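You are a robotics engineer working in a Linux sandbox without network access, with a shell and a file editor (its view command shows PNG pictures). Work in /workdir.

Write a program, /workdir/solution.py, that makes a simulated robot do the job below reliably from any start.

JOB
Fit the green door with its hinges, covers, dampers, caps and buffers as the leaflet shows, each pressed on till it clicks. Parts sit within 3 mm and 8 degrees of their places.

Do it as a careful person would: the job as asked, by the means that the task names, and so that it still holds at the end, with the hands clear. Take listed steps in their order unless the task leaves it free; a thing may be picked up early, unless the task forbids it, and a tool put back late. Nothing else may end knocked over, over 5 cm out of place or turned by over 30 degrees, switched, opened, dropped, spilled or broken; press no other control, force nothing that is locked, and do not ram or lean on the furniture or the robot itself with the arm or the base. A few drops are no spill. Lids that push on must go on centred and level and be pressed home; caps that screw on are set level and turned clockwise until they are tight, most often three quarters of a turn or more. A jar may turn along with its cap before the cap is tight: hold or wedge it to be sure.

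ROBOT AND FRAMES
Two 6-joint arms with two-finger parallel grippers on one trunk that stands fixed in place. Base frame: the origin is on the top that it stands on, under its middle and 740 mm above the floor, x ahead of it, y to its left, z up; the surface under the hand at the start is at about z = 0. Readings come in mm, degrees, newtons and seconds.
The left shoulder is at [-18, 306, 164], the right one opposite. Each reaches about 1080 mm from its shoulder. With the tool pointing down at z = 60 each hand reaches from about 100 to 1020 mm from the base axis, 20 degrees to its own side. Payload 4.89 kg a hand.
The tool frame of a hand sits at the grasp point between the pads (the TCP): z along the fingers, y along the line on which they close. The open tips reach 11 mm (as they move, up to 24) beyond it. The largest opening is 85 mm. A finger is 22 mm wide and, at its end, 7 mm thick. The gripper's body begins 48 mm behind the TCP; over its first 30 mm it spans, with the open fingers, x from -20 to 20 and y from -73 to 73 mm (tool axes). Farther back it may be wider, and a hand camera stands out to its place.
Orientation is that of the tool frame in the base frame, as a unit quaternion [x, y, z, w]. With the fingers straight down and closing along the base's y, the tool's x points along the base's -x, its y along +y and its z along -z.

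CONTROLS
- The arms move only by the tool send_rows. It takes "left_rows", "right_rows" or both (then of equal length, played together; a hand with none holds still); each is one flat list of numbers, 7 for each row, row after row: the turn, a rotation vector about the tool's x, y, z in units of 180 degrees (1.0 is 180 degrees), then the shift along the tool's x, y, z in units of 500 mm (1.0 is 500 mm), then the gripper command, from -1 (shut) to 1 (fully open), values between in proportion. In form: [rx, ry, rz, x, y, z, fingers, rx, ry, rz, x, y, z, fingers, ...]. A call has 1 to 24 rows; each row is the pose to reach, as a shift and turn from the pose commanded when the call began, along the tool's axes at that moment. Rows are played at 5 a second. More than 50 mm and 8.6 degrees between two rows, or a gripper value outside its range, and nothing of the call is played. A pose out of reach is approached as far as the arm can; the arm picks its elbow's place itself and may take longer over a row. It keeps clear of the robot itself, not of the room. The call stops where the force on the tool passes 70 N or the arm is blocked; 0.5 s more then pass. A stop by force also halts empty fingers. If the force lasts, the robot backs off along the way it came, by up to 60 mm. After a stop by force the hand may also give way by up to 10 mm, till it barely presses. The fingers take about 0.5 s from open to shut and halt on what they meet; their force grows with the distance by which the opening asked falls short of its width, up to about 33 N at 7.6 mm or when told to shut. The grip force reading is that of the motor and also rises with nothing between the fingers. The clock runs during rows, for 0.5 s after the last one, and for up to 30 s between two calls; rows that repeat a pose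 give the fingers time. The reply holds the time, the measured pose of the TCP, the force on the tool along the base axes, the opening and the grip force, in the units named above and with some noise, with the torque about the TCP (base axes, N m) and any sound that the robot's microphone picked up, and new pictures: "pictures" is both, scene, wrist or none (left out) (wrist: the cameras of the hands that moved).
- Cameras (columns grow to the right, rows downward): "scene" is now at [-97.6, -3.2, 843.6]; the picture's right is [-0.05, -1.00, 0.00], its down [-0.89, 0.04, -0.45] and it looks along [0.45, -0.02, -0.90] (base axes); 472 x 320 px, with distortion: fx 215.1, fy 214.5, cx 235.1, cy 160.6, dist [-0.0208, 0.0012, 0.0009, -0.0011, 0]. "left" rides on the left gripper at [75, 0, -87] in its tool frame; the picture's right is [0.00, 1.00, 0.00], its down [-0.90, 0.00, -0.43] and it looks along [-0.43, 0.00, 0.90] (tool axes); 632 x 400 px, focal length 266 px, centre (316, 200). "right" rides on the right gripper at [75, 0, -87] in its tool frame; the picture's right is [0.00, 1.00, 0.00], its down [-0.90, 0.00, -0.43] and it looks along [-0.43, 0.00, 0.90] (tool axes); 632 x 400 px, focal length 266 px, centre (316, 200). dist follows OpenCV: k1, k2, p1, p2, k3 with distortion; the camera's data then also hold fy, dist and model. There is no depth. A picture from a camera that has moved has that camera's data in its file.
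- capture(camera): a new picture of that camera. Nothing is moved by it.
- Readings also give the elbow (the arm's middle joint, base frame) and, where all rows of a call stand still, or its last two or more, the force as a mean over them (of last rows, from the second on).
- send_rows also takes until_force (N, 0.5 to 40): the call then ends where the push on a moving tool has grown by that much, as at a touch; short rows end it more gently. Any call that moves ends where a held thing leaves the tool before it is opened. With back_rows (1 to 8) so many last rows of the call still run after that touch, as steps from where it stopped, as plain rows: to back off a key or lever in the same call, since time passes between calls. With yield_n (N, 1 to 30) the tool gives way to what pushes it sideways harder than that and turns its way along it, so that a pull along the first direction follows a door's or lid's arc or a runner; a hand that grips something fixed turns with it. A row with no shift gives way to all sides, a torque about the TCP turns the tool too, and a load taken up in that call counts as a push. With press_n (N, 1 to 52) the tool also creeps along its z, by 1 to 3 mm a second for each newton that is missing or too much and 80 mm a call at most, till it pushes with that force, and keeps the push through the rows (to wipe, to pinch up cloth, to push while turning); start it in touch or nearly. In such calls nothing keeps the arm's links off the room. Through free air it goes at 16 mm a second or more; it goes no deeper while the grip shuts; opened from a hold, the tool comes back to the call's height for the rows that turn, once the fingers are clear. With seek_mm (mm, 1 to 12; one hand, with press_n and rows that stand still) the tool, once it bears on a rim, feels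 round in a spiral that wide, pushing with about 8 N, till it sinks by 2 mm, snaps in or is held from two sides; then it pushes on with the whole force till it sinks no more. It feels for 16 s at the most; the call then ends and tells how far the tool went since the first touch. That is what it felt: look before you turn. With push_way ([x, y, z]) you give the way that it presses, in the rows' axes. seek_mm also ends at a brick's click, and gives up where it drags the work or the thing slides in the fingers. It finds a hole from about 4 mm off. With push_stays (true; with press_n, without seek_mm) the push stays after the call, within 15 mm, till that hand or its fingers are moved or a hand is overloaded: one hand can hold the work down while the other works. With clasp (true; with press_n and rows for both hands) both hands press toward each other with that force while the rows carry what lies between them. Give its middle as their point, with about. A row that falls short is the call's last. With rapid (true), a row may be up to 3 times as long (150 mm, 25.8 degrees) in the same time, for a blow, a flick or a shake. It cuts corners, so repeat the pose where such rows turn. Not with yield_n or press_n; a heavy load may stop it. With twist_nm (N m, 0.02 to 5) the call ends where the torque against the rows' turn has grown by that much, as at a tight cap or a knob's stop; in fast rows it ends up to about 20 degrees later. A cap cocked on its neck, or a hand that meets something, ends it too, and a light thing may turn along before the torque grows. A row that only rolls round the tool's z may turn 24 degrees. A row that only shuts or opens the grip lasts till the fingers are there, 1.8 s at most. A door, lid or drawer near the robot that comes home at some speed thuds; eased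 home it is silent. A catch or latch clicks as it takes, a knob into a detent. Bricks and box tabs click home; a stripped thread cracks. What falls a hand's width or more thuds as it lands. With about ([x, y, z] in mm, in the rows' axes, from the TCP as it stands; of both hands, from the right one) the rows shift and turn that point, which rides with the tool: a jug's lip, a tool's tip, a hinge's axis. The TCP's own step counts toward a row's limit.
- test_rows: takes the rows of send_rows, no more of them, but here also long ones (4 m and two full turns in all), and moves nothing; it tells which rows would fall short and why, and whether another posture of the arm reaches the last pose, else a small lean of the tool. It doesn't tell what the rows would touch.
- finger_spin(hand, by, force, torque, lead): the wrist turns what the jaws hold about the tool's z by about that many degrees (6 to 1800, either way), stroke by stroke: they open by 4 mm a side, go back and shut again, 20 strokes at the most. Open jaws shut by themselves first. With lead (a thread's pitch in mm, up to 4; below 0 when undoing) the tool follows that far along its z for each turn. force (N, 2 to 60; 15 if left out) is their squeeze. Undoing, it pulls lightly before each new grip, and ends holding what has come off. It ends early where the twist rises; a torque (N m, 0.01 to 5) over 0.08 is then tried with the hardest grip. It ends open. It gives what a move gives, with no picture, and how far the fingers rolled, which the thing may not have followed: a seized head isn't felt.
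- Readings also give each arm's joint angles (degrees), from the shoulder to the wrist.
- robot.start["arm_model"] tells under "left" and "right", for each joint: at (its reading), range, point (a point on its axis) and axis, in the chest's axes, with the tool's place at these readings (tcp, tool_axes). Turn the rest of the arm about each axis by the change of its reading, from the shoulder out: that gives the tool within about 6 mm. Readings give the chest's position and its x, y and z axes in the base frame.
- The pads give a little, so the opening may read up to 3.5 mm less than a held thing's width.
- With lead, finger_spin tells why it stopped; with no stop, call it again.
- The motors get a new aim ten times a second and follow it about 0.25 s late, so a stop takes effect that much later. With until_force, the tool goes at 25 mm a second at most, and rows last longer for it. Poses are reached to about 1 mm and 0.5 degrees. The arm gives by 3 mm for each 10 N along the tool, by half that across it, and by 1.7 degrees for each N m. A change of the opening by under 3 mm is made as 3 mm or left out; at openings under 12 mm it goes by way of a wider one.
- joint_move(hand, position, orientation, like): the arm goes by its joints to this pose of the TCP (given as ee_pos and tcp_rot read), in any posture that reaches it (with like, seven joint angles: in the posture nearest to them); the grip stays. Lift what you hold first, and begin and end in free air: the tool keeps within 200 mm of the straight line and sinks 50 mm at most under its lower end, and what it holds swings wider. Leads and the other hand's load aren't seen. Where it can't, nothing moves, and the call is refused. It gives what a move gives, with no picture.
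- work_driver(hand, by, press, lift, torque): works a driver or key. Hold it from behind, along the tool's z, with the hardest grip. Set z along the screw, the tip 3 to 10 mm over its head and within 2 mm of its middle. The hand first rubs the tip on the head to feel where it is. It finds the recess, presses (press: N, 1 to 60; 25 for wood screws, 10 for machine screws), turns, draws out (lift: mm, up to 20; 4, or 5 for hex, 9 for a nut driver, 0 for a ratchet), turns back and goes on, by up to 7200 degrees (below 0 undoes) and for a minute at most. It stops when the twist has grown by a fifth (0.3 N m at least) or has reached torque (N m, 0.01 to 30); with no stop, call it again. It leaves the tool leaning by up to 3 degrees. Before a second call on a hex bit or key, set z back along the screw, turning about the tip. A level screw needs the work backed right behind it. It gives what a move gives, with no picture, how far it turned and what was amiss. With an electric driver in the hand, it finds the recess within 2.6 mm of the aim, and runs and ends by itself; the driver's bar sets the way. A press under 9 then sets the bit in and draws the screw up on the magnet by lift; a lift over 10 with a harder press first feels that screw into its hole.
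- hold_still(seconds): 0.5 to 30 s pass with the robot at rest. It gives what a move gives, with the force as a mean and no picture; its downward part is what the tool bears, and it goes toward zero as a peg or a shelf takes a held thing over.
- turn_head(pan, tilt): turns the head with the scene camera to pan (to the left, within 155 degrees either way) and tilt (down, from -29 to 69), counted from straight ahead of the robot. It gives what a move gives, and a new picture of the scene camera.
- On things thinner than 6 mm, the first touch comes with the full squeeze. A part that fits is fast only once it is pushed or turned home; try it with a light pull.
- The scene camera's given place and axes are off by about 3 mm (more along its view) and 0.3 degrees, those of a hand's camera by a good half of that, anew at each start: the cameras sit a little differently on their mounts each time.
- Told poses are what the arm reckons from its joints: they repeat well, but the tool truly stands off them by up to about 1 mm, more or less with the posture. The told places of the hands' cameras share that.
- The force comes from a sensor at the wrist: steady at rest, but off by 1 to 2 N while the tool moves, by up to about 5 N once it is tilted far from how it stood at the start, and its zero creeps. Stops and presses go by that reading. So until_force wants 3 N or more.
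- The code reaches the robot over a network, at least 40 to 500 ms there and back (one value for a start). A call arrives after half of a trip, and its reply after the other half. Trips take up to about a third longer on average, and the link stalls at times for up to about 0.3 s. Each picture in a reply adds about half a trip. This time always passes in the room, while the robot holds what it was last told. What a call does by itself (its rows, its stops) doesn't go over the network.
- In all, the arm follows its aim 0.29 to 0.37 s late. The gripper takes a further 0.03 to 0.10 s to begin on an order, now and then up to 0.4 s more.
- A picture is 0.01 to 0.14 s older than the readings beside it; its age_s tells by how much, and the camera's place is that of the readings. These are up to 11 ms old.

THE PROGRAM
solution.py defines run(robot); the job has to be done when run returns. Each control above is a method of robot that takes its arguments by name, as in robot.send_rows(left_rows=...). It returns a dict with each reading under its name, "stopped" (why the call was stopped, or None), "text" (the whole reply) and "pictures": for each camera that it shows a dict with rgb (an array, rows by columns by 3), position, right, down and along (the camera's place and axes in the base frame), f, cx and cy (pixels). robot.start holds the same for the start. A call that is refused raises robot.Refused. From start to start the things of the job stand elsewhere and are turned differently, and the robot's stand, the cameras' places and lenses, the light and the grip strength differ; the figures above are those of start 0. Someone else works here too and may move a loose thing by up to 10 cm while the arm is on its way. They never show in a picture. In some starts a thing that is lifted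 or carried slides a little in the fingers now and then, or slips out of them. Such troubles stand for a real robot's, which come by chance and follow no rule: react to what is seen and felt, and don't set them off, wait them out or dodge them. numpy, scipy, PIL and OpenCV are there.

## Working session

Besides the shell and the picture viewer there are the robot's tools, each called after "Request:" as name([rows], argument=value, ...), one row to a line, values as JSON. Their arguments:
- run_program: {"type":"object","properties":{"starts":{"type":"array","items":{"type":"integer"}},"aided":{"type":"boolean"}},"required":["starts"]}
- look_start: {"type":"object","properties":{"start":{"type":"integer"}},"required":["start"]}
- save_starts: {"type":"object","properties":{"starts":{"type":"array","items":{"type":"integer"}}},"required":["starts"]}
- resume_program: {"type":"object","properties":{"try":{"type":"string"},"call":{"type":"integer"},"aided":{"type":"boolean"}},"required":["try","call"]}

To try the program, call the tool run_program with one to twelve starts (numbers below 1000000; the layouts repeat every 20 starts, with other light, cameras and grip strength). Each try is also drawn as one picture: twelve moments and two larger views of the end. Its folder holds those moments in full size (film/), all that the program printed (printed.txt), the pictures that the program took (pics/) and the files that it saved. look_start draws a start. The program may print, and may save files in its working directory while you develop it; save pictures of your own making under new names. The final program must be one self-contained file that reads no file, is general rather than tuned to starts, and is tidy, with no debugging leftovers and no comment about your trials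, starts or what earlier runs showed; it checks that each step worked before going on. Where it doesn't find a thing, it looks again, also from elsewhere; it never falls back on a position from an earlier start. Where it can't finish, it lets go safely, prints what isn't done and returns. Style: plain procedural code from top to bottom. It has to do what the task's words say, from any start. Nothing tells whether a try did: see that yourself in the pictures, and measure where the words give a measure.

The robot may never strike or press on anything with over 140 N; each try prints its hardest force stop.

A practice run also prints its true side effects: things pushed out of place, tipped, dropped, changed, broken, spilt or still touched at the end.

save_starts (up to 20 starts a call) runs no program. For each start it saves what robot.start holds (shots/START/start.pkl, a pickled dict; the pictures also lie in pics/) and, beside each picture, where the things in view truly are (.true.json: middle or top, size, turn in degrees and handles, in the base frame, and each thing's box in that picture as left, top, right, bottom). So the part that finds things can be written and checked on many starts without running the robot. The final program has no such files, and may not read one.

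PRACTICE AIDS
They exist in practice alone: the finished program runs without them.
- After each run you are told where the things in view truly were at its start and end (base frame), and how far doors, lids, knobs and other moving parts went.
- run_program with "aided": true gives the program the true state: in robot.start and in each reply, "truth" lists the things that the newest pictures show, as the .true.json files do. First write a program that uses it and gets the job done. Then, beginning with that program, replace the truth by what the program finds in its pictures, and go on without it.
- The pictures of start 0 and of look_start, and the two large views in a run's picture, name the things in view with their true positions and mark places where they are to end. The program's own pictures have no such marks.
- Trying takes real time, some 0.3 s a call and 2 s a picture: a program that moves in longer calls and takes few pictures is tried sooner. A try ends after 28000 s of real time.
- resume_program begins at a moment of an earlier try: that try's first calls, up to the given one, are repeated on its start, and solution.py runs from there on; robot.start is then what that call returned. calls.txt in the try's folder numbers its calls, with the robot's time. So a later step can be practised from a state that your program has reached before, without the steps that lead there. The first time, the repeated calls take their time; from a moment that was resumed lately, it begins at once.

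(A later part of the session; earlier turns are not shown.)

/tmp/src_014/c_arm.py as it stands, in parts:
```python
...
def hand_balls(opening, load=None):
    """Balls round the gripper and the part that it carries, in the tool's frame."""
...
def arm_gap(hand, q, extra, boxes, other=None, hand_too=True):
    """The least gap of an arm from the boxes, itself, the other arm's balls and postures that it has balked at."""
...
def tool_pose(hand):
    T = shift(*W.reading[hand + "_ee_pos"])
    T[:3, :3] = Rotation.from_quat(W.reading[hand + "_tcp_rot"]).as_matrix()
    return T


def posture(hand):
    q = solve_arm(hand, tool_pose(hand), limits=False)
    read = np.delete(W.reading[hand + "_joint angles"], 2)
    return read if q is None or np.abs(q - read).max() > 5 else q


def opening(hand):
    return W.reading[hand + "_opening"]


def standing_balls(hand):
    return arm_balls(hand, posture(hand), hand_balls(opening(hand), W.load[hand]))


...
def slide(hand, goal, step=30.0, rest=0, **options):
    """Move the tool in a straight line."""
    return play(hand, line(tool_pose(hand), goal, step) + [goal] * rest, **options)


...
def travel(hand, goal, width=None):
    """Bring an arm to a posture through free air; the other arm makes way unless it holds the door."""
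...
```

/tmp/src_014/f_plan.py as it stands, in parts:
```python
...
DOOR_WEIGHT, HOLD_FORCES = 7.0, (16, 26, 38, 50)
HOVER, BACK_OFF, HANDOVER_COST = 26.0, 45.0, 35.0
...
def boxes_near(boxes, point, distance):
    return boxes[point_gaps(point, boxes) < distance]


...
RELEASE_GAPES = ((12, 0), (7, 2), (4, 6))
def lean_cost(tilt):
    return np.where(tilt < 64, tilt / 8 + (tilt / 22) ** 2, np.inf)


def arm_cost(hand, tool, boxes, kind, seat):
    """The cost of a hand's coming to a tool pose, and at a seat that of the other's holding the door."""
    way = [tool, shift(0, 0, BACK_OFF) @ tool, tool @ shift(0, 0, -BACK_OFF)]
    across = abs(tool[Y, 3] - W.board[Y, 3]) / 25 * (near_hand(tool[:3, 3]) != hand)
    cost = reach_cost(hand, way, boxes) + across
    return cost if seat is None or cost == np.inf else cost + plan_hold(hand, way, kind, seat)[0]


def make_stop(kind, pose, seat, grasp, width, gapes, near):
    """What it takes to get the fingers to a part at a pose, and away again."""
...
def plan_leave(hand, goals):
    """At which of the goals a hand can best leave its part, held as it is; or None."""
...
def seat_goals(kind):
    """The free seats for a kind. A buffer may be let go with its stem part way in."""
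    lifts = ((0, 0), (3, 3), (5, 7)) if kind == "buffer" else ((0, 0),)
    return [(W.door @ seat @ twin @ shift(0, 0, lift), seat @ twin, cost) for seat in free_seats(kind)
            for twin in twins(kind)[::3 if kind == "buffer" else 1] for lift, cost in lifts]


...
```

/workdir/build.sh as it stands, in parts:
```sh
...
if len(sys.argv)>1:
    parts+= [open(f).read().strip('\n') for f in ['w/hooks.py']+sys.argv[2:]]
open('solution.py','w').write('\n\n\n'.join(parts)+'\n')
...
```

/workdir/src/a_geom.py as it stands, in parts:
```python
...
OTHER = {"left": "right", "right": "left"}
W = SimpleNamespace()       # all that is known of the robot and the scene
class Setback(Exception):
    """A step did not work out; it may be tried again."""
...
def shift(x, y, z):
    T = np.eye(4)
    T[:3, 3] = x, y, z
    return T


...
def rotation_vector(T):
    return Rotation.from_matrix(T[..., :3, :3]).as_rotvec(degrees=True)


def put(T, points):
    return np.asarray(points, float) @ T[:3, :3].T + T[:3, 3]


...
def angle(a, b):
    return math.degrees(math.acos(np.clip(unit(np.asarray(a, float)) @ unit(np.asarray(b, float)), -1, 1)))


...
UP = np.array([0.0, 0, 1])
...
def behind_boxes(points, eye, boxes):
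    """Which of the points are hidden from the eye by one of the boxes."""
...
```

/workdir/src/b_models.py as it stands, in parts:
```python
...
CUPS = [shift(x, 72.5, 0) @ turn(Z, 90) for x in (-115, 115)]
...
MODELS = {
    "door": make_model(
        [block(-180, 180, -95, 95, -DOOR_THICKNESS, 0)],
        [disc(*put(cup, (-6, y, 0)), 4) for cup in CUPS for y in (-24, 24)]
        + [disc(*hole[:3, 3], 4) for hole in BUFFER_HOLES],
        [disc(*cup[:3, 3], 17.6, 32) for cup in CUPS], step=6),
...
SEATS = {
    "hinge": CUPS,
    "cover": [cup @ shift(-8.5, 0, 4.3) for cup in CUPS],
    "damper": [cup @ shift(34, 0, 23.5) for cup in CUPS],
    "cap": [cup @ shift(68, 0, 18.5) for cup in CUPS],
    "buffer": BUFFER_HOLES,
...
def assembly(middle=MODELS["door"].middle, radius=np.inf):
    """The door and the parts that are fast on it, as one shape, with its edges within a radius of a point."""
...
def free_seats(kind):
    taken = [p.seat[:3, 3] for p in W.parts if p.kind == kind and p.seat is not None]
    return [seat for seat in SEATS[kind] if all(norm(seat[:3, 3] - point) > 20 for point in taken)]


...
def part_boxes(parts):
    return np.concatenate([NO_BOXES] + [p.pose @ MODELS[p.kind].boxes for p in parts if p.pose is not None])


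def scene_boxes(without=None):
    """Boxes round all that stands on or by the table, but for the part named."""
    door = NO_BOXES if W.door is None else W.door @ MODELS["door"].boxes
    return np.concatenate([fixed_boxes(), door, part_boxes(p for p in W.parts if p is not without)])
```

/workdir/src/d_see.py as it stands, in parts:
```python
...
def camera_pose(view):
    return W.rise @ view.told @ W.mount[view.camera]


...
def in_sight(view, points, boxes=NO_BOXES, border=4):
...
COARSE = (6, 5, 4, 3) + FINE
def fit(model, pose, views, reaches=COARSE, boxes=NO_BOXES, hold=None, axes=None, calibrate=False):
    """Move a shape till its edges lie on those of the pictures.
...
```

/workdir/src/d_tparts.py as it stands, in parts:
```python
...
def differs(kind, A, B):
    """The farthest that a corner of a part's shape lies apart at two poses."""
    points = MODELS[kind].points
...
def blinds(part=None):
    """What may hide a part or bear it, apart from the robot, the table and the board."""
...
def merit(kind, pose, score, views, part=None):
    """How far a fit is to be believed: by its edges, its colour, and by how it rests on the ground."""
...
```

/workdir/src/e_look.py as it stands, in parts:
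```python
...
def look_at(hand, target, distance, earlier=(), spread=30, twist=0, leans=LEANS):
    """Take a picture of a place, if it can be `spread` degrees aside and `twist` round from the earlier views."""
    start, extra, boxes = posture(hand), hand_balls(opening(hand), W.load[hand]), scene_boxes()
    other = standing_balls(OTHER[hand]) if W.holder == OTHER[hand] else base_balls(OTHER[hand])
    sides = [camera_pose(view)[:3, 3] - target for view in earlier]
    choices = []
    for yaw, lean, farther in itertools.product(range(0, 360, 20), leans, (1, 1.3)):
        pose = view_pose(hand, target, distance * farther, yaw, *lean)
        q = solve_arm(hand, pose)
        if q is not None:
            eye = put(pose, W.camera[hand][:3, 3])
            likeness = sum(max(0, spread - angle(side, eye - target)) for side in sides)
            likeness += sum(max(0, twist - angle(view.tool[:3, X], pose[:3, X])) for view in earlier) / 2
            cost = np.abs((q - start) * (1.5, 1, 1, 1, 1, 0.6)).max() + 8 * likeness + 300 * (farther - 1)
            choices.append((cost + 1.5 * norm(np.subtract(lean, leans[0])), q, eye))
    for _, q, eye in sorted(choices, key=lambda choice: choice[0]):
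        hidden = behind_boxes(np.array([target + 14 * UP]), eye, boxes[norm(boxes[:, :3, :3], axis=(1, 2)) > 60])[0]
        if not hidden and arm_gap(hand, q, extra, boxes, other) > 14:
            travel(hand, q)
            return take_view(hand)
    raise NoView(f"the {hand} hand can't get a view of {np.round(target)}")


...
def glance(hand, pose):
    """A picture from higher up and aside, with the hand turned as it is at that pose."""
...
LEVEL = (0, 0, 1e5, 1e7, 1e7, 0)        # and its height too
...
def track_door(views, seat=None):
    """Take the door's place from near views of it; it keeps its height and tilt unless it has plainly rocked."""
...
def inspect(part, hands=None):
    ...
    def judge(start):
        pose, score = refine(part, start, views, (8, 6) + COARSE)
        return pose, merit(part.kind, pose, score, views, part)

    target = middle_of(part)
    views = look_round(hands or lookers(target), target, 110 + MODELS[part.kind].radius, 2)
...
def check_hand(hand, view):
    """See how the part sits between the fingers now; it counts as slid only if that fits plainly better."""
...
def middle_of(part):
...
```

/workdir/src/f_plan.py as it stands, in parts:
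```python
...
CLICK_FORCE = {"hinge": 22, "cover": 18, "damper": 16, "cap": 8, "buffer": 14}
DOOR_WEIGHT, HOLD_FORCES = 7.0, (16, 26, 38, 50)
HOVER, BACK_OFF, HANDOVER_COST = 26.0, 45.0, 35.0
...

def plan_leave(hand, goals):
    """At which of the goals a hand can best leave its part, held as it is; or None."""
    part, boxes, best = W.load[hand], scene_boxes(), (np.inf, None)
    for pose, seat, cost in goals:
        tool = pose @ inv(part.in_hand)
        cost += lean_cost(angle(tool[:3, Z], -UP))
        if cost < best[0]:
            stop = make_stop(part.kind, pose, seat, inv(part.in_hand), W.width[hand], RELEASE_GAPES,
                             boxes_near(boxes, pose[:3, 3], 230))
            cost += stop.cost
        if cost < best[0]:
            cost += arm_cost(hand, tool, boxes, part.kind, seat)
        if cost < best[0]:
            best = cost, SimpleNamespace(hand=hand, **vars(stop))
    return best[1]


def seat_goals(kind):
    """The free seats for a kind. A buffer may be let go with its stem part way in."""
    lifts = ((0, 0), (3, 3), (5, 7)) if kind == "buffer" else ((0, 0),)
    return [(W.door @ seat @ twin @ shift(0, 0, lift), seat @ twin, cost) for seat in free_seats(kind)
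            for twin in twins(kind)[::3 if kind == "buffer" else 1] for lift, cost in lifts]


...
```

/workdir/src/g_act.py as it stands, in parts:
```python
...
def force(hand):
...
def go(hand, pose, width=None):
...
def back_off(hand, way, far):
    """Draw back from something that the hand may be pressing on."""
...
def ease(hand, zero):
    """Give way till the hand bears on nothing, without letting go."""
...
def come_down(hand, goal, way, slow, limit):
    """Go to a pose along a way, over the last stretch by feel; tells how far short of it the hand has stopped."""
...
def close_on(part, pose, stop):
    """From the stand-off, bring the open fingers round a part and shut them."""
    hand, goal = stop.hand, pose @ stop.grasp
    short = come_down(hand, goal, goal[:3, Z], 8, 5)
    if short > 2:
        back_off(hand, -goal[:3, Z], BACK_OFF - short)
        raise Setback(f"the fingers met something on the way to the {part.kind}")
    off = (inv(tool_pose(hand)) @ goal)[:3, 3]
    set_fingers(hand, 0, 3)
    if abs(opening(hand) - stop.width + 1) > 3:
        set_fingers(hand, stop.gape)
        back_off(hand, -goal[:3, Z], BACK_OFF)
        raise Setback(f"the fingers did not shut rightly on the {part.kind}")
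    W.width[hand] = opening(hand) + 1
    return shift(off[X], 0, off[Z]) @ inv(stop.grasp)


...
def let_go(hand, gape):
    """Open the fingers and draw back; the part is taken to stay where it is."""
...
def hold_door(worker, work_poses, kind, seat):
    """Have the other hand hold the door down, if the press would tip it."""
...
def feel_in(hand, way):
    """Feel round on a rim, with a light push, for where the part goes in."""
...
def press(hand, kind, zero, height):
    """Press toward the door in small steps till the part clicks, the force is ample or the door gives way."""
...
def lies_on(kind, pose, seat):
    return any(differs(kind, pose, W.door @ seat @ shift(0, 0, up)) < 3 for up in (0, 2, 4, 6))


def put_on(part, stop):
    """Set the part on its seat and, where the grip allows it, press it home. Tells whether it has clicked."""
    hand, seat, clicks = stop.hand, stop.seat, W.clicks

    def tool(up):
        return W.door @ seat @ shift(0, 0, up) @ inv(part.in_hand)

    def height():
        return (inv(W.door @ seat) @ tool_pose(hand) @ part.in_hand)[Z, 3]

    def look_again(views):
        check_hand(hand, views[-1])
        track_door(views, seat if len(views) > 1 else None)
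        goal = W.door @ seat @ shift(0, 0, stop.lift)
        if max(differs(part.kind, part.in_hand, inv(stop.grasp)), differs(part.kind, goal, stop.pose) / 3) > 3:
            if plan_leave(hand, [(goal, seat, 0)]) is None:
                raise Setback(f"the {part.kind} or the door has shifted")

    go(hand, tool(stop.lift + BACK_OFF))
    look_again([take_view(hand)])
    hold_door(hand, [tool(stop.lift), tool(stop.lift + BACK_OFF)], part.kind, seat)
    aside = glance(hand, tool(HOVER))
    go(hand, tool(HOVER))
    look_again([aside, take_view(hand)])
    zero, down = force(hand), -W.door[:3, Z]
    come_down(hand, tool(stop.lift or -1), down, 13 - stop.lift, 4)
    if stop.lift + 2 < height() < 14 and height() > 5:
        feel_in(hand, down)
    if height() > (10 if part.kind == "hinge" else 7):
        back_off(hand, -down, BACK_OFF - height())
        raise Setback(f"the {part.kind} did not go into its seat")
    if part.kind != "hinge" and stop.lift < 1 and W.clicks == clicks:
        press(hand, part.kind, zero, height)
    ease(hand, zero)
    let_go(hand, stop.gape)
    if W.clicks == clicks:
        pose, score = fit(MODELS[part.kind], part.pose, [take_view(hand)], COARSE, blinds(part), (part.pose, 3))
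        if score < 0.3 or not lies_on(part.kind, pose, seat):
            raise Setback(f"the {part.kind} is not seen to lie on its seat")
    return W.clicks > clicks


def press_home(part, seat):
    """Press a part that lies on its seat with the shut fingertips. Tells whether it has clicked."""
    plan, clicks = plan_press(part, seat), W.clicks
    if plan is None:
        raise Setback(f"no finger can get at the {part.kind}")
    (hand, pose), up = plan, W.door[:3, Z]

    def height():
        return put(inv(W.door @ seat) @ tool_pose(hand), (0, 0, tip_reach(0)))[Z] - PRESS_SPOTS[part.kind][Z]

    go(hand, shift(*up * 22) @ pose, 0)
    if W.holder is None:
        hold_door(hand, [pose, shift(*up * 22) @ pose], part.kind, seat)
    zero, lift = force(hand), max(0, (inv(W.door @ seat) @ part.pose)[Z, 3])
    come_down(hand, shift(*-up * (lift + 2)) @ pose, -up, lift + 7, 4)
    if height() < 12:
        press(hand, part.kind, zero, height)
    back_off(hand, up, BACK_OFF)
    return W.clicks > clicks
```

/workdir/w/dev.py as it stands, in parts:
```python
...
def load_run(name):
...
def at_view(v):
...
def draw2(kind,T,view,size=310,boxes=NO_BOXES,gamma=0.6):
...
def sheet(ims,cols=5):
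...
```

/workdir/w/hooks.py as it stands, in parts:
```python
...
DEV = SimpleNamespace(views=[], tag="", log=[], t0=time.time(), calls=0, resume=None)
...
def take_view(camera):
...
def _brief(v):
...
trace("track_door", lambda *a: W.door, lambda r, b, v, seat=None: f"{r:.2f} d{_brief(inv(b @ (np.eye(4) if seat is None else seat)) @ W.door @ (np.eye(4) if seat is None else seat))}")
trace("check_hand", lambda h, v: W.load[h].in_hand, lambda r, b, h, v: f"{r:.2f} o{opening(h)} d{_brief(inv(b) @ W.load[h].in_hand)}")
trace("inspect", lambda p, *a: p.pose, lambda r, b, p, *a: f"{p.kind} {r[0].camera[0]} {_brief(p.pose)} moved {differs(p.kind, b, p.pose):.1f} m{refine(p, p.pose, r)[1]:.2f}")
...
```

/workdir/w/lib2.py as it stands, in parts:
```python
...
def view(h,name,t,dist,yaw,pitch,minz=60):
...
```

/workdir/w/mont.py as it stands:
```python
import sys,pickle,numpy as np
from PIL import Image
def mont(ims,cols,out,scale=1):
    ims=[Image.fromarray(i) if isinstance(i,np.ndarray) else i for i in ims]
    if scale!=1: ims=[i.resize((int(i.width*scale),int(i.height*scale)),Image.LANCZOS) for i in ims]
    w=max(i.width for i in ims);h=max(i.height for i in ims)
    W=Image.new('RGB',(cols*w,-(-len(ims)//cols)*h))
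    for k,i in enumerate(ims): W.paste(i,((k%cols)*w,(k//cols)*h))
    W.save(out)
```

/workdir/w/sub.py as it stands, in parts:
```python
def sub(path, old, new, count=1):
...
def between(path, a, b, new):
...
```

View /tmp/o.png

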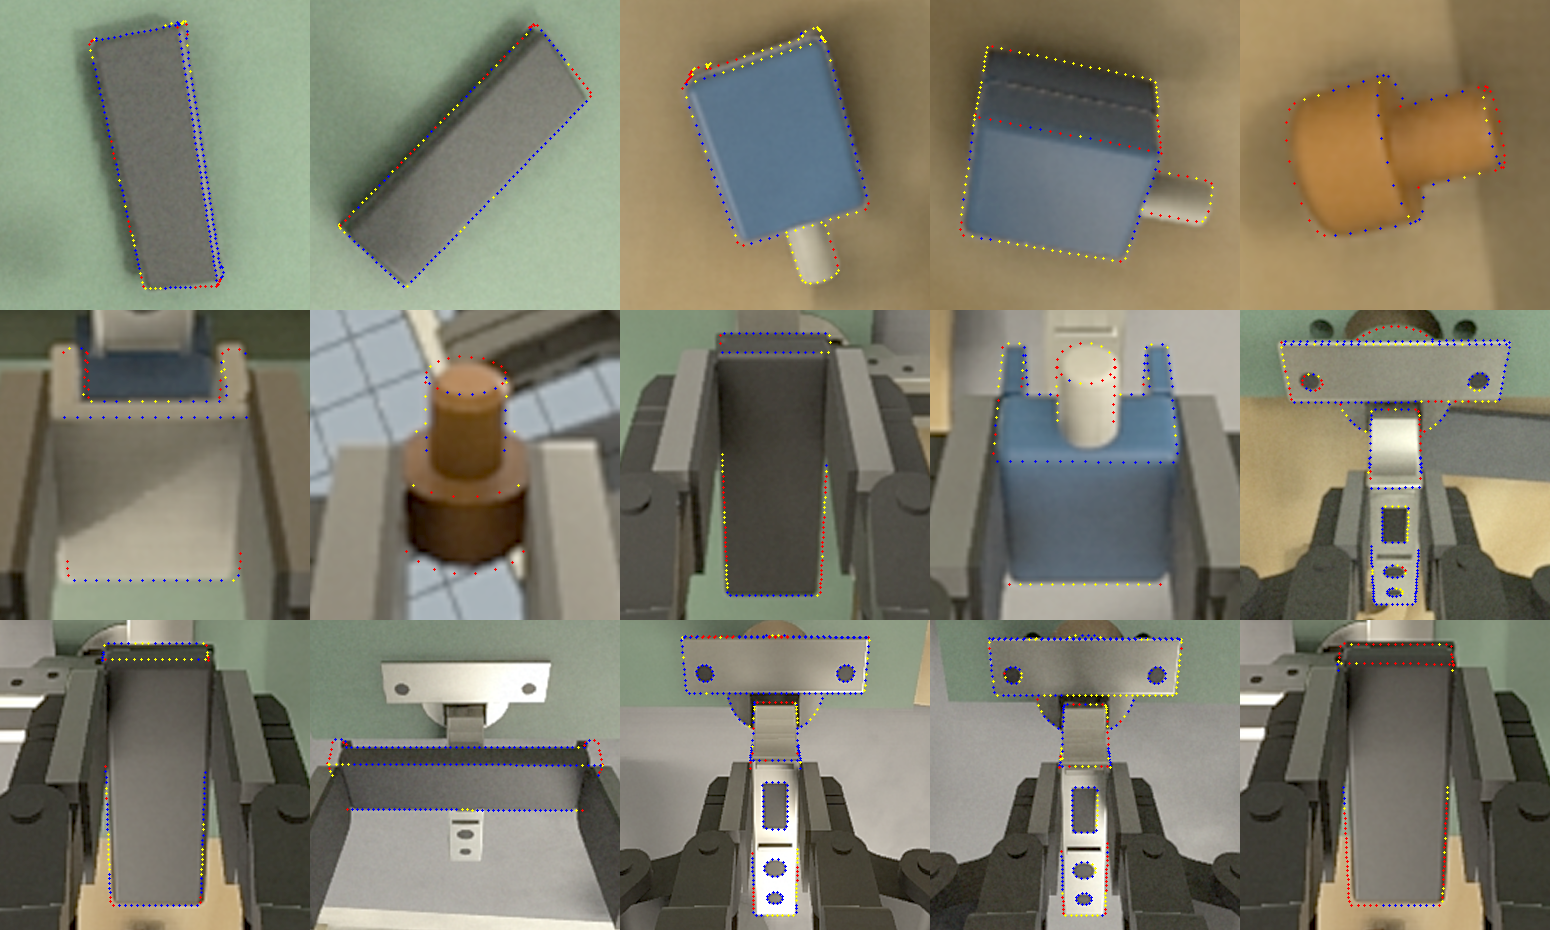

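```bash
cd /workdir && cat > w/v6.py <<'P'
exec(open('/workdir/w/dev.py').read())
views,log=load_run('014_start6')
at_view(views[121]); seat=free_seats('cap')[0]
ims=[]
for ns in ((122,),(123,124),(148,149),(150,)):
    at_view(views[ns[0]]); vs=[views[n] for n in ns]; old=W.door
    loose=(W.door@seat@MODELS['cap'].boxes)
    W.door,s=fit(assembly(),W.door,vs,(12,9)+COARSE,loose,(W.door,LEVEL))
    d2,s2=fit(assembly(),W.door,vs,(9,)+COARSE,loose,(W.door,(0,0,3,30,30,0)))
    pose,sc=fit(MODELS['cap'],W.door@seat,vs,COARSE,hold=(W.door@seat,(0,0,50,50,50,50)))
    print(ns,[v.camera for v in vs],round(s,2),round(s2,2),rotation_vector(inv(W.door)@d2),(old@seat)[:3,3],(W.door@seat)[:3,3],round(sc,2),(inv(W.door@seat)@pose)[:3,3])
    for v in vs:
        ims.append(draw2('hinge',W.door@CUPS[0],v,size=380))
sheet(ims,3)
P
python3 w/v6.py; sed -n '488,523p;588,596p' runs/014_start6/calls.txt | cut -c1-150 | awk 'NR%3==1'
```

```text
(122,) ['right'] 0.62 0.59 [ 0.4   0.06 -0.07] [175.8  210.25  45.04] [175.8  210.15  45.04] 0.61 [-0.11  0.18  0.01]
(123, 124) ['right', 'left'] 0.57 0.58 [ 0.16  0.03 -0.02] [175.8  210.25  45.04] [175.1  210.59  45.02] 0.44 [0.08 0.14 0.02]
(148, 149) ['left', 'left'] 0.48 0.6 [ 0.16 -0.45 -0.02] [175.8  210.25  45.04] [175.03 210.18  45.04] 0.57 [0.2  0.08 0.03]
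(150,) ['left'] 0.64 0.66 [-0.25  0.08  0.05] [175.8  210.25  45.04] [175.53 210.34  45.03] 0.48 [-2.03  0.38 -0.01]
488 1072.2 s send_rows
491 1077.2 s send_rows
494 1081.8 s send_rows
497 1086.1 s send_rows
500 1091.1 s send_rows
503 1095.8 s send_rows
506 1100.6 s send_rows
509 1105.6 s send_rows
512 1111.2 s send_rows
515 1116.2 s send_rows
518 1121.2 s send_rows
521 1126.2 s send_rows
588 1258.6 s send_rows
591 1264.5 s send_rows
594 1269.5 s send_rows
```

```bash
cd /workdir && cat > w/v7.py <<'P'
# offsets of fitted parts from their nominal seats
exec(open('/workdir/w/dev.py').read())
res={}
for run in sys.argv[1:]:
    views,log=load_run(run)
    for v in views[20:]:
        if not hasattr(v,'state'): continue
        at_view(v)
        if W.door is None: continue
        for p in W.parts:
            if p.seat is None or p.kind=='hinge' or norm(camera_pose(v)[:3,3]-p.pose[:3,3])>230 or not in_sight(v,p.pose[None,:3,3]+(0,0,8),border=40)[0]: continue
            keep=W.parts; W.parts=[q for q in keep if q.kind=='hinge']
            others=part_boxes(q for q in keep if q.kind!='hinge')
            door,s=fit(assembly(p.seat[:3,3],110),W.door,[v],COARSE,others,(W.door,np.add(LEVEL,(0,0,0,0,0,100))))
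            W.parts=keep
            seat=min(SEATS[p.kind],key=lambda T:norm(T[:3,3]-p.seat[:3,3]))
            pose,sc=fit(MODELS[p.kind],door@seat,[v],COARSE,blinds(p),(door@seat,(0,0,1e3,1e3,1e3,100)))
            if s>0.55 and sc>0.5:
                ray=put(inv(door@seat),camera_pose(v)[:3,3]); res.setdefault(p.kind,[]).append((*(inv(door@seat)@pose)[:2,3],*ray[:2]/ray[2]))
for k,r in res.items():
    r=np.array(r); A=np.zeros((2*len(r),3)); A[::2,0]=1; A[1::2,1]=1; A[:,2]=-r[:,2:].ravel()
    print(k,len(r),np.median(r[:,:2],0),r[:,:2].std(0),'xyz',np.linalg.lstsq(A,r[:,:2].ravel(),rcond=None)[0])
P
python3 w/v7.py 014_start6 014_start5; ls runs/011_start0 runs/014_start6; grep -h "truly, at the end" -r runs/011_start*/ 2>/dev/null | cut -c1-900
```

```text
cover 18 [ 0.13 -0.05] [0.29 0.13] xyz [ 0.18 -0.07 -0.22]
damper 7 [-0.22  0.07] [0.16 0.15] xyz [-0.17  0.13  0.15]
cap 1 [-2.13  0.74] [0. 0.] xyz [-2.08  0.74 -0.34]
runs/011_start0:
calls.txt
dev.pkl
film
film.png
log.txt
pics
printed.txt
solution.py

runs/014_start6:
calls.txt
dev.pkl
film
film.png
log.txt
pics
printed.txt
solution.py
```

```bash
cd /workdir && cat > w/v8.py <<'P'
exec(open('/workdir/w/dev.py').read())
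for run in ('011_start0','014_start6'):
    views,log=load_run(run); final=dict(vars(W))
    caps=[p for p in W.parts if p.kind=='cap' and p.seat is not None]
    first=min(v.number for v in views if v.tag=='cap'); last=max(v.number for v in views if v.tag=='cap')
    for v in views[first:]:
        for p in caps:
            if norm(camera_pose(v)[:3,3]-p.pose[:3,3])>300 or not in_sight(v,p.pose[None,:3,3]+(0,0,8),border=30)[0]: continue
            keep=W.parts; W.parts=[q for q in keep if q.kind!='cap' and q.seat is not None]
            door,s=fit(assembly(p.seat[:3,3],130),W.door,[v],COARSE,part_boxes(caps),(W.door,np.add(LEVEL,(0,0,0,0,0,100))))
            W.parts=keep
            seat=min(SEATS[p.kind],key=lambda T:norm(T[:3,3]-p.seat[:3,3]))
            pose,sc=max((fit(MODELS[p.kind],door@seat@shift(x,0,0),[v],COARSE,blinds(p),(door@seat,(0,0,1e3,1e3,1e3,100))) for x in (0,-2)),key=lambda f:f[1])
            if s>0.5 and sc>0.45: print(run,v.number,v.tag,seat[0,3],round(s,2),round(sc,2),(inv(door@seat)@pose)[:2,3])
P
python3 w/v8.py; tail -3 runs/011_start0/printed.txt | cut -c1-1200
```

```text
011_start0 98 cap 115.0 0.65 0.72 [-1.51  0.34]
011_start0 105 cap 115.0 0.59 0.63 [-2.44 -0.7 ]
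011_start0 107 cap -115.0 0.69 0.67 [-2.57  0.07]
011_start0 118 buffer 115.0 0.6 0.72 [-1.23 -0.79]
014_start6 115 cap 115.0 0.67 0.71 [-2.43  0.02]
014_start6 122 cap -115.0 0.62 0.62 [-0.11  0.09]
014_start6 123 cap -115.0 0.55 0.59 [-1.15  0.56]
014_start6 124 cap -115.0 0.57 0.65 [0.16 0.2 ]
014_start6 125 cap -115.0 0.57 0.62 [ 0.25 -0.03]
014_start6 126 cap -115.0 0.71 0.56 [-0.03  0.11]
014_start6 127 cap -115.0 0.67 0.71 [0.19 0.18]
014_start6 128 cap -115.0 0.67 0.79 [ 0.07 -0.41]
014_start6 129 cap -115.0 0.64 0.74 [ 0.5  -0.28]
014_start6 130 cap 115.0 0.64 0.7 [-2.16  0.34]
014_start6 131 cap 115.0 0.51 0.72 [-1.88  0.02]
014_start6 132 cap 115.0 0.69 0.74 [-2.12 -0.08]
014_start6 133 cap 115.0 0.64 0.75 [-2.14  0.29]
014_start6 134 cap 115.0 0.69 0.76 [-2.72  0.2 ]
014_start6 135 cap 115.0 0.68 0.67 [-2.38 -0.24]
014_start6 150 cap -115.0 0.63 0.6 [-2.1   0.35]
Setback: the right arm did not get where it was sent: None.
Not fitted: buffer.
dev: sim 1233.6 real 1979 cpu 245 views 144
```

```bash
cd /workdir && cat > /tmp/e6.py <<'P'
exec(open('/workdir/w/sub.py').read())
sub('src/b_models.py','shift(68, 0, 18.5)','shift(65.9, 0, 18.5)')
sub('src/b_models.py','shift(34, 0, 23.5)','shift(33.9, 0, 23.5)')
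# looking
sub('src/e_look.py','''    for _, q, eye in sorted(choices, key=lambda choice: choice[0]):
        hidden = behind_boxes(np.array([target + 14 * UP]), eye, boxes[norm(boxes[:, :3, :3], axis=(1, 2)) > 60])[0]
        if not hidden and arm_gap(hand, q, extra, boxes, other) > 14:
            travel(hand, q)
            return take_view(hand)
''','''    large = boxes[norm(boxes[:, :3, :3], axis=(1, 2)) > 60]
    clear = (q for _, q, eye in sorted(choices, key=lambda choice: choice[0])
             if not behind_boxes(np.array([target + 14 * UP]), eye, large)[0] and arm_gap(hand, q, extra, boxes, other) > 14)
    for q in itertools.islice(clear, 3):
        with contextlib.suppress(Setback):
            travel(hand, q)
            return take_view(hand)
''')
sub('src/e_look.py','''        return pose, merit(part.kind, pose, score, views, part)

    target = middle_of(part)''','''        expected = differs(part.kind, pose, part.pose) < 4 and not part.misses and part.near is None
        return pose, max(merit(part.kind, pose, score, views, part), 0.85 * score * expected)

    target = middle_of(part)''')
sub('src/e_look.py','''        expected = differs(part.kind, pose, part.pose) < 4 and not part.misses and part.near is None
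''','''        expected = part.lying is not None and not part.misses and differs(part.kind, pose, part.pose) < 4
''')
# leaving
between('src/f_plan.py','def plan_leave','def seat_goals','''def plan_leave(hand, goals):
    """At which of the goals a hand can best leave its part, held as it is, if need be from a little higher; or None."""
    part, boxes, best = W.load[hand], scene_boxes(), (np.inf, None)
    for goal, seat, extra in goals:
        for lift in (0, 3, 6, 12) if seat is None else (0, 1.5, 3):
            pose = shift(0, 0, lift) @ goal
            tool = pose @ inv(part.in_hand)
            cost = extra + 5 * lift + lean_cost(angle(tool[:3, Z], -UP))
            if cost < best[0]:
                stop = make_stop(part.kind, pose, seat, inv(part.in_hand), W.width[hand], RELEASE_GAPES,
                                 boxes_near(boxes, pose[:3, 3], 230))
                cost += stop.cost
            if cost < best[0] and stop.lift < 6.6:
                cost += arm_cost(hand, tool, boxes, part.kind, seat)
                best = min(best, (cost, SimpleNamespace(hand=hand, **vars(stop))), key=lambda b: b[0])
    return best[1]


''')
sub('src/g_act.py','W.width[hand] = opening(hand) + 1','W.width[hand] = stop.width')
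between('src/g_act.py','def put_on','def press_home','''def put_on(part, stop):
    """Set the part on its seat and, where the grip allows it, press it home. Tells whether it has clicked."""
    hand, seat, clicks = stop.hand, stop.seat, W.clicks

    def tool(up, along=0.0):
        return W.door @ seat @ shift(along, 0, up) @ inv(part.in_hand)

    def height():
        return (inv(W.door @ seat) @ tool_pose(hand) @ part.in_hand)[Z, 3]

    def look_again(views):
        check_hand(hand, views[-1])
        track_door(views, seat if len(views) > 1 else None)
        moved = differs(part.kind, W.door @ seat @ shift(0, 0, stop.lift), stop.pose)
        if differs(part.kind, part.in_hand, inv(stop.grasp)) < 1.5 and moved < 6:
            return stop
        anew = plan_leave(hand, [goal for goal in seat_goals(part.kind) if np.allclose(goal[1], seat)])
        if anew is None:
            raise Setback(f"the {part.kind} or the door has shifted")
        return anew

    go(hand, tool(stop.lift + BACK_OFF))
    stop = look_again([take_view(hand)])
    hold_door(hand, [tool(stop.lift), tool(stop.lift + BACK_OFF)], part.kind, seat)
    aside = glance(hand, tool(HOVER))
    go(hand, tool(HOVER))
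    stop = look_again([aside, take_view(hand)])
    zero, down = force(hand), -W.door[:3, Z]
    come_down(hand, tool(stop.lift if stop.lift > 1 else -2), down, 14 - stop.lift, 4)
    if max(stop.lift + 2, 2.5 if part.kind == "cover" else 5) < height() < 14:
        feel_in(hand, down)
    if height() > (10 if part.kind == "hinge" else 7):
        back_off(hand, -down, BACK_OFF - height())
        raise Setback(f"the {part.kind} did not go into its seat")
    for along in (0, 2.6, -2.6) if part.kind in ("cover", "damper", "cap") and stop.lift < 1 else ():
        if along and W.clicks == clicks:
            slide(hand, tool(3, along / 3), 2)
            come_down(hand, tool(-2, along), down, 5, 4)
        if W.clicks == clicks:
            press(hand, part.kind, zero, height)
    ease(hand, zero)
    let_go(hand, stop.gape)
    if W.clicks == clicks:
        pose, score = fit(MODELS[part.kind], part.pose, [take_view(hand)], COARSE, blinds(part), (part.pose, 3))
        if score < 0.3 or not lies_on(part.kind, pose, seat):
            raise Setback(f"the {part.kind} is not seen to lie on its seat")
    return W.clicks > clicks


''')
sub('src/g_act.py','''    for along in (0, 2.6, -2.6) if part.kind in ("cover", "damper", "cap") and stop.lift < 1 else ():
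''','''    for along in PRESS_SHIFTS[part.kind] if stop.lift < 1 else ():
''')
sub('src/f_plan.py','''DOOR_WEIGHT, HOLD''','''# At which shifts along its seat each kind is pressed while it is still in the grip, till it clicks.
PRESS_SHIFTS = {"hinge": (), "cover": (0, -2.6, 2.6), "damper": (0, 2.6, -2.6), "cap": (0, 2.6, -2.6), "buffer": (0,)}
DOOR_WEIGHT, HOLD''')
sub('src/g_act.py','''    return any(differs(kind, pose, W.door @ seat @ shift(0, 0, up)) < 3 for up in (0, 2, 4, 6))''',
'''    """Whether a part lies near enough to its seat to be pressed home."""
    far = 3.5 if kind in ("hinge", "buffer") else 2.3
    return any(differs(kind, pose, W.door @ seat @ shift(0, 0, up)) < far for up in range(-1, 7))''')
open('/workdir/w/hooks.py','a').write('''def _short(r, b, hand, poses, **o):
    q = W.balked[hand][-1] if W.balked[hand] else None
    e = hand_balls(opening(hand), W.load[hand])
    keep, W.balked[hand] = W.balked[hand], []
    g = arm_gap(hand, posture(hand), e, scene_boxes(), standing_balls(OTHER[hand])); W.balked[hand] = keep
    return f"{hand} at {posture(hand).round()} gap {g:.0f} goal {None if q is None else q.round()} other {posture(OTHER[hand]).round()}"
_play = play
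def play(hand, poses, **o):
    r = _play(hand, poses, **o)
    if r == "it fell short": print(f"  <c{DEV.calls}> SHORT", _short(r, None, hand, poses))
    return r
def _true(view, part):
    if not DEV.reply.get("truth"): return ""
    mine = put(view.tool @ part.in_hand, MODELS[part.kind].middle)
    c = min((np.array(o["centre"], float) for o in DEV.reply["truth"] if "centre" in o), key=lambda c: norm(c - mine))
    return f" true-mine(tool) {((c - mine) @ view.tool[:3, :3]).round(1)}"
''')
sub('w/hooks.py','''d{_brief(inv(b) @ W.load[h].in_hand)}")''','''d{_brief(inv(b) @ W.load[h].in_hand)}{_true(v, W.load[h])}")''')
P
python3 /tmp/e6.py; python3 -c "
import json,glob
f=glob.glob('/workdir/shots/5/pics/*.true.json')[0]; print(json.dumps(json.load(open(f)))[:700])"; ./build.sh dev
```

```text
{"time_s": 0.0, "things": [{"name": "green cupboard door", "centre": [293.0, 101.0, 25.0], "size": [360.0, 190.0, 19.0], "yaw": 97.0, "tilt": 0, "foot_top_z": [15.0, 34.0], "box": [177, 144, 280, 197]}, {"name": "cup hinge", "centre": [453.0, 348.0, 32.0], "size": [62.0, 101.0, 36.0], "yaw": -90.0, "tilt": 0, "foot_top_z": [14.0, 50.0], "box": [167, 111, 183, 136]}, {"name": "cup hinge", "centre": [453.0, -168.0, 32.0], "size": [62.0, 101.0, 36.0], "yaw": -90.0, "tilt": 0, "foot_top_z": [14.0, 50.0], "box": [296, 131, 313, 156]}, {"name": "cup cover", "centre": [280.0, 472.0, 13.0], "size": [69.0, 23.0, 8.0], "yaw": 159.0, "tilt": 0, "foot_top_z": [9.0, 17.0]}, {"name": "cup cover", "centre"
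2321 solution.py
```

Request:
run_program(starts=[5,7], aided=true)

```text
start 5: the program ran to its end; ended at 1048 s after 545 calls; force stops 0; side effects: none; picture: runs/015_start5/film.png
truly, at the start (base frame, mm): green cupboard door middle [293.0, 101.0, 25.0], turned 97.0 degrees; cup hinge middle [453.0, 348.0, 32.0], turned -90.0 degrees; cup hinge middle [453.0, -168.0, 32.0], turned -90.0 degrees; cup cover middle [280.0, 472.0, 13.0], turned 159.0 degrees; cup cover middle [501.0, -310.0, 11.0], turned 148.0 degrees; hinge damper middle [496.0, 418.0, 20.0], turned -99.0 degrees; hinge damper middle [364.0, -218.0, 20.0], turned 66.0 degrees; arm cap middle [359.0, 447.0, 15.0], turned -175.0 degrees; arm cap middle [344.0, -285.0, 15.0], turned -132.0 degrees; door buffer middle [471.0, 491.0, 16.0], turned -10.0 degrees; door buffer middle [257.0, -167.0, 16.0], turned 130.0 degrees; cracked rubber mount middle [292.0, -555.0, 28.0], turned -90.0 degrees; cracked rubber mount middle [247.0, -555.0, 28.0], turned -90.0 degrees; new rubber mount middle [292.0, -595.0, 28.0], turned -90.0 degrees; new rubber mount middle [247.0, -595.0, 28.0], turned -90.0 degrees; cracked rubber mount middle [202.0, -555.0, 28.0], turned -90.0 degrees
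truly, at the end (base frame, mm): green cupboard door middle [295.0, 101.0, 25.0], turned 98.0 degrees; cup hinge middle [176.0, 201.0, 41.0], turned 98.0 degrees; cup hinge middle [207.0, -27.0, 41.0], turned 98.0 degrees; cup cover middle [216.0, 206.0, 39.0], turned 98.0 degrees; cup cover middle [247.0, -22.0, 39.0], turned -82.0 degrees; hinge damper middle [179.0, 201.0, 58.0], turned 98.0 degrees; hinge damper middle [211.0, -27.0, 58.0], turned 98.0 degrees; arm cap middle [142.0, 196.0, 53.0], turned -82.0 degrees; arm cap middle [174.0, -32.0, 53.0], turned -82.0 degrees; door buffer middle [389.0, -46.0, 34.0], turned 44.0 degrees; hinge parts board middle [367.0, 91.0, 13.0], turned -90.0 degrees; leaflet middle [625.0, 90.0, 133.0], turned -90.0 degrees; cracked rubber mount middle [292.0, -555.0, 28.0], turned -90.0 degrees
Setback: the hinge has slipped from the fingers.
Setback: the cover is not seen to lie on its seat.
All parts are fitted.
dev: sim 1047.8 real 1576 cpu 60 views 108

start 7: the program ran to its end; ended at 785 s after 477 calls; force stops 0; side effects: buffer1 is still touched; picture: runs/015_start7/film.png
truly, at the start (base frame, mm): green cupboard door middle [305.0, -11.0, 25.0], turned -112.0 degrees; cup hinge middle [189.0, 272.0, 18.0], turned 65.0 degrees; cup hinge middle [487.0, -393.0, 19.0], turned 179.0 degrees; cup cover middle [321.0, 343.0, 13.0], turned 113.0 degrees; cup cover middle [254.0, -231.0, 13.0], turned -32.0 degrees; hinge damper middle [476.0, 348.0, 20.0], turned -47.0 degrees; hinge damper middle [291.0, -315.0, 20.0], turned -178.0 degrees; arm cap middle [236.0, 357.0, 15.0], turned 61.0 degrees; arm cap middle [363.0, -337.0, 15.0], turned 59.0 degrees; door buffer middle [345.0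, 252.0, 16.0], turned -25.0 degrees; door buffer middle [531.0, -262.0, 7.0], turned -30.0 degrees; leaflet middle [625.0, -10.0, 133.0], turned -90.0 degrees; hinge parts board middle [365.0, -10.0, 13.0], turned -90.0 degrees; leaflet middle [559.0, -850.0, 133.0], turned -90.0 degrees; pad plate middle [395.0, -725.0, 5.0], turned -90.0 degrees; cracked rubber mount middle [293.0, -655.0, 28.0], turned -90.0 degrees
truly, at the end (base frame, mm): green cupboard door middle [306.0, -12.0, 25.0], turned -112.0 degrees; cup hinge middle [446.0, 56.0, 41.0], turned -112.0 degrees; cup hinge middle [361.0, -158.0, 41.0], turned -112.0 degrees; cup cover middle [408.0, 71.0, 39.0], turned -112.0 degrees; cup cover middle [323.0, -143.0, 39.0], turned 68.0 degrees; hinge damper middle [442.0, 58.0, 58.0], turned -112.0 degrees; hinge damper middle [358.0, -156.0, 58.0], turned -112.0 degrees; arm cap middle [477.0, 44.0, 53.0], turned 68.0 degrees; arm cap middle [393.0, -170.0, 53.0], turned 69.0 degrees; door buffer middle [346.0, 252.0, 16.0], turned -25.0 degrees; door buffer middle [291.0, 160.0, 82.0], turned 131.0 degrees; hinge parts board middle [366.0, -10.0, 13.0], turned -90.0 degrees; leaflet middle [625.0, -10.0, 133.0], turned -90.0 degrees
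Setback: the fingers met something on the way to the hinge.
Setback: the right arm did not get where it was sent: it fell short.
Setback: the hinge has slipped from the fingers.
Setback: the buffer or the door has shifted.
Setback: there is no place to lay the buffer.
Setback: there is no place to lay the buffer.
Setback: there is no place to lay the buffer.
Setback: there is no place to lay the buffer.
Setback: there is no place to lay the buffer.
Setback: there is no place to lay the buffer.
Setback: there is no place to lay the buffer.
Setback: there is no place to lay the buffer.
Setback: there is no place to lay the buffer.
Setback: there is no place to lay the buffer.
Setback: there is no place to lay the buffer.
Setback: there is no place to lay the buffer.
Setback: there is no place to lay the buffer.
Setback: there is no place to lay the buffer.
Setback: there is no place to lay the buffer.
Setback: there is no place to lay the buffer.
Setback: there is no place to lay the buffer.
Not fitted: buffer, buffer.
dev: sim 785.1 real 1030 cpu 69 views 122
```

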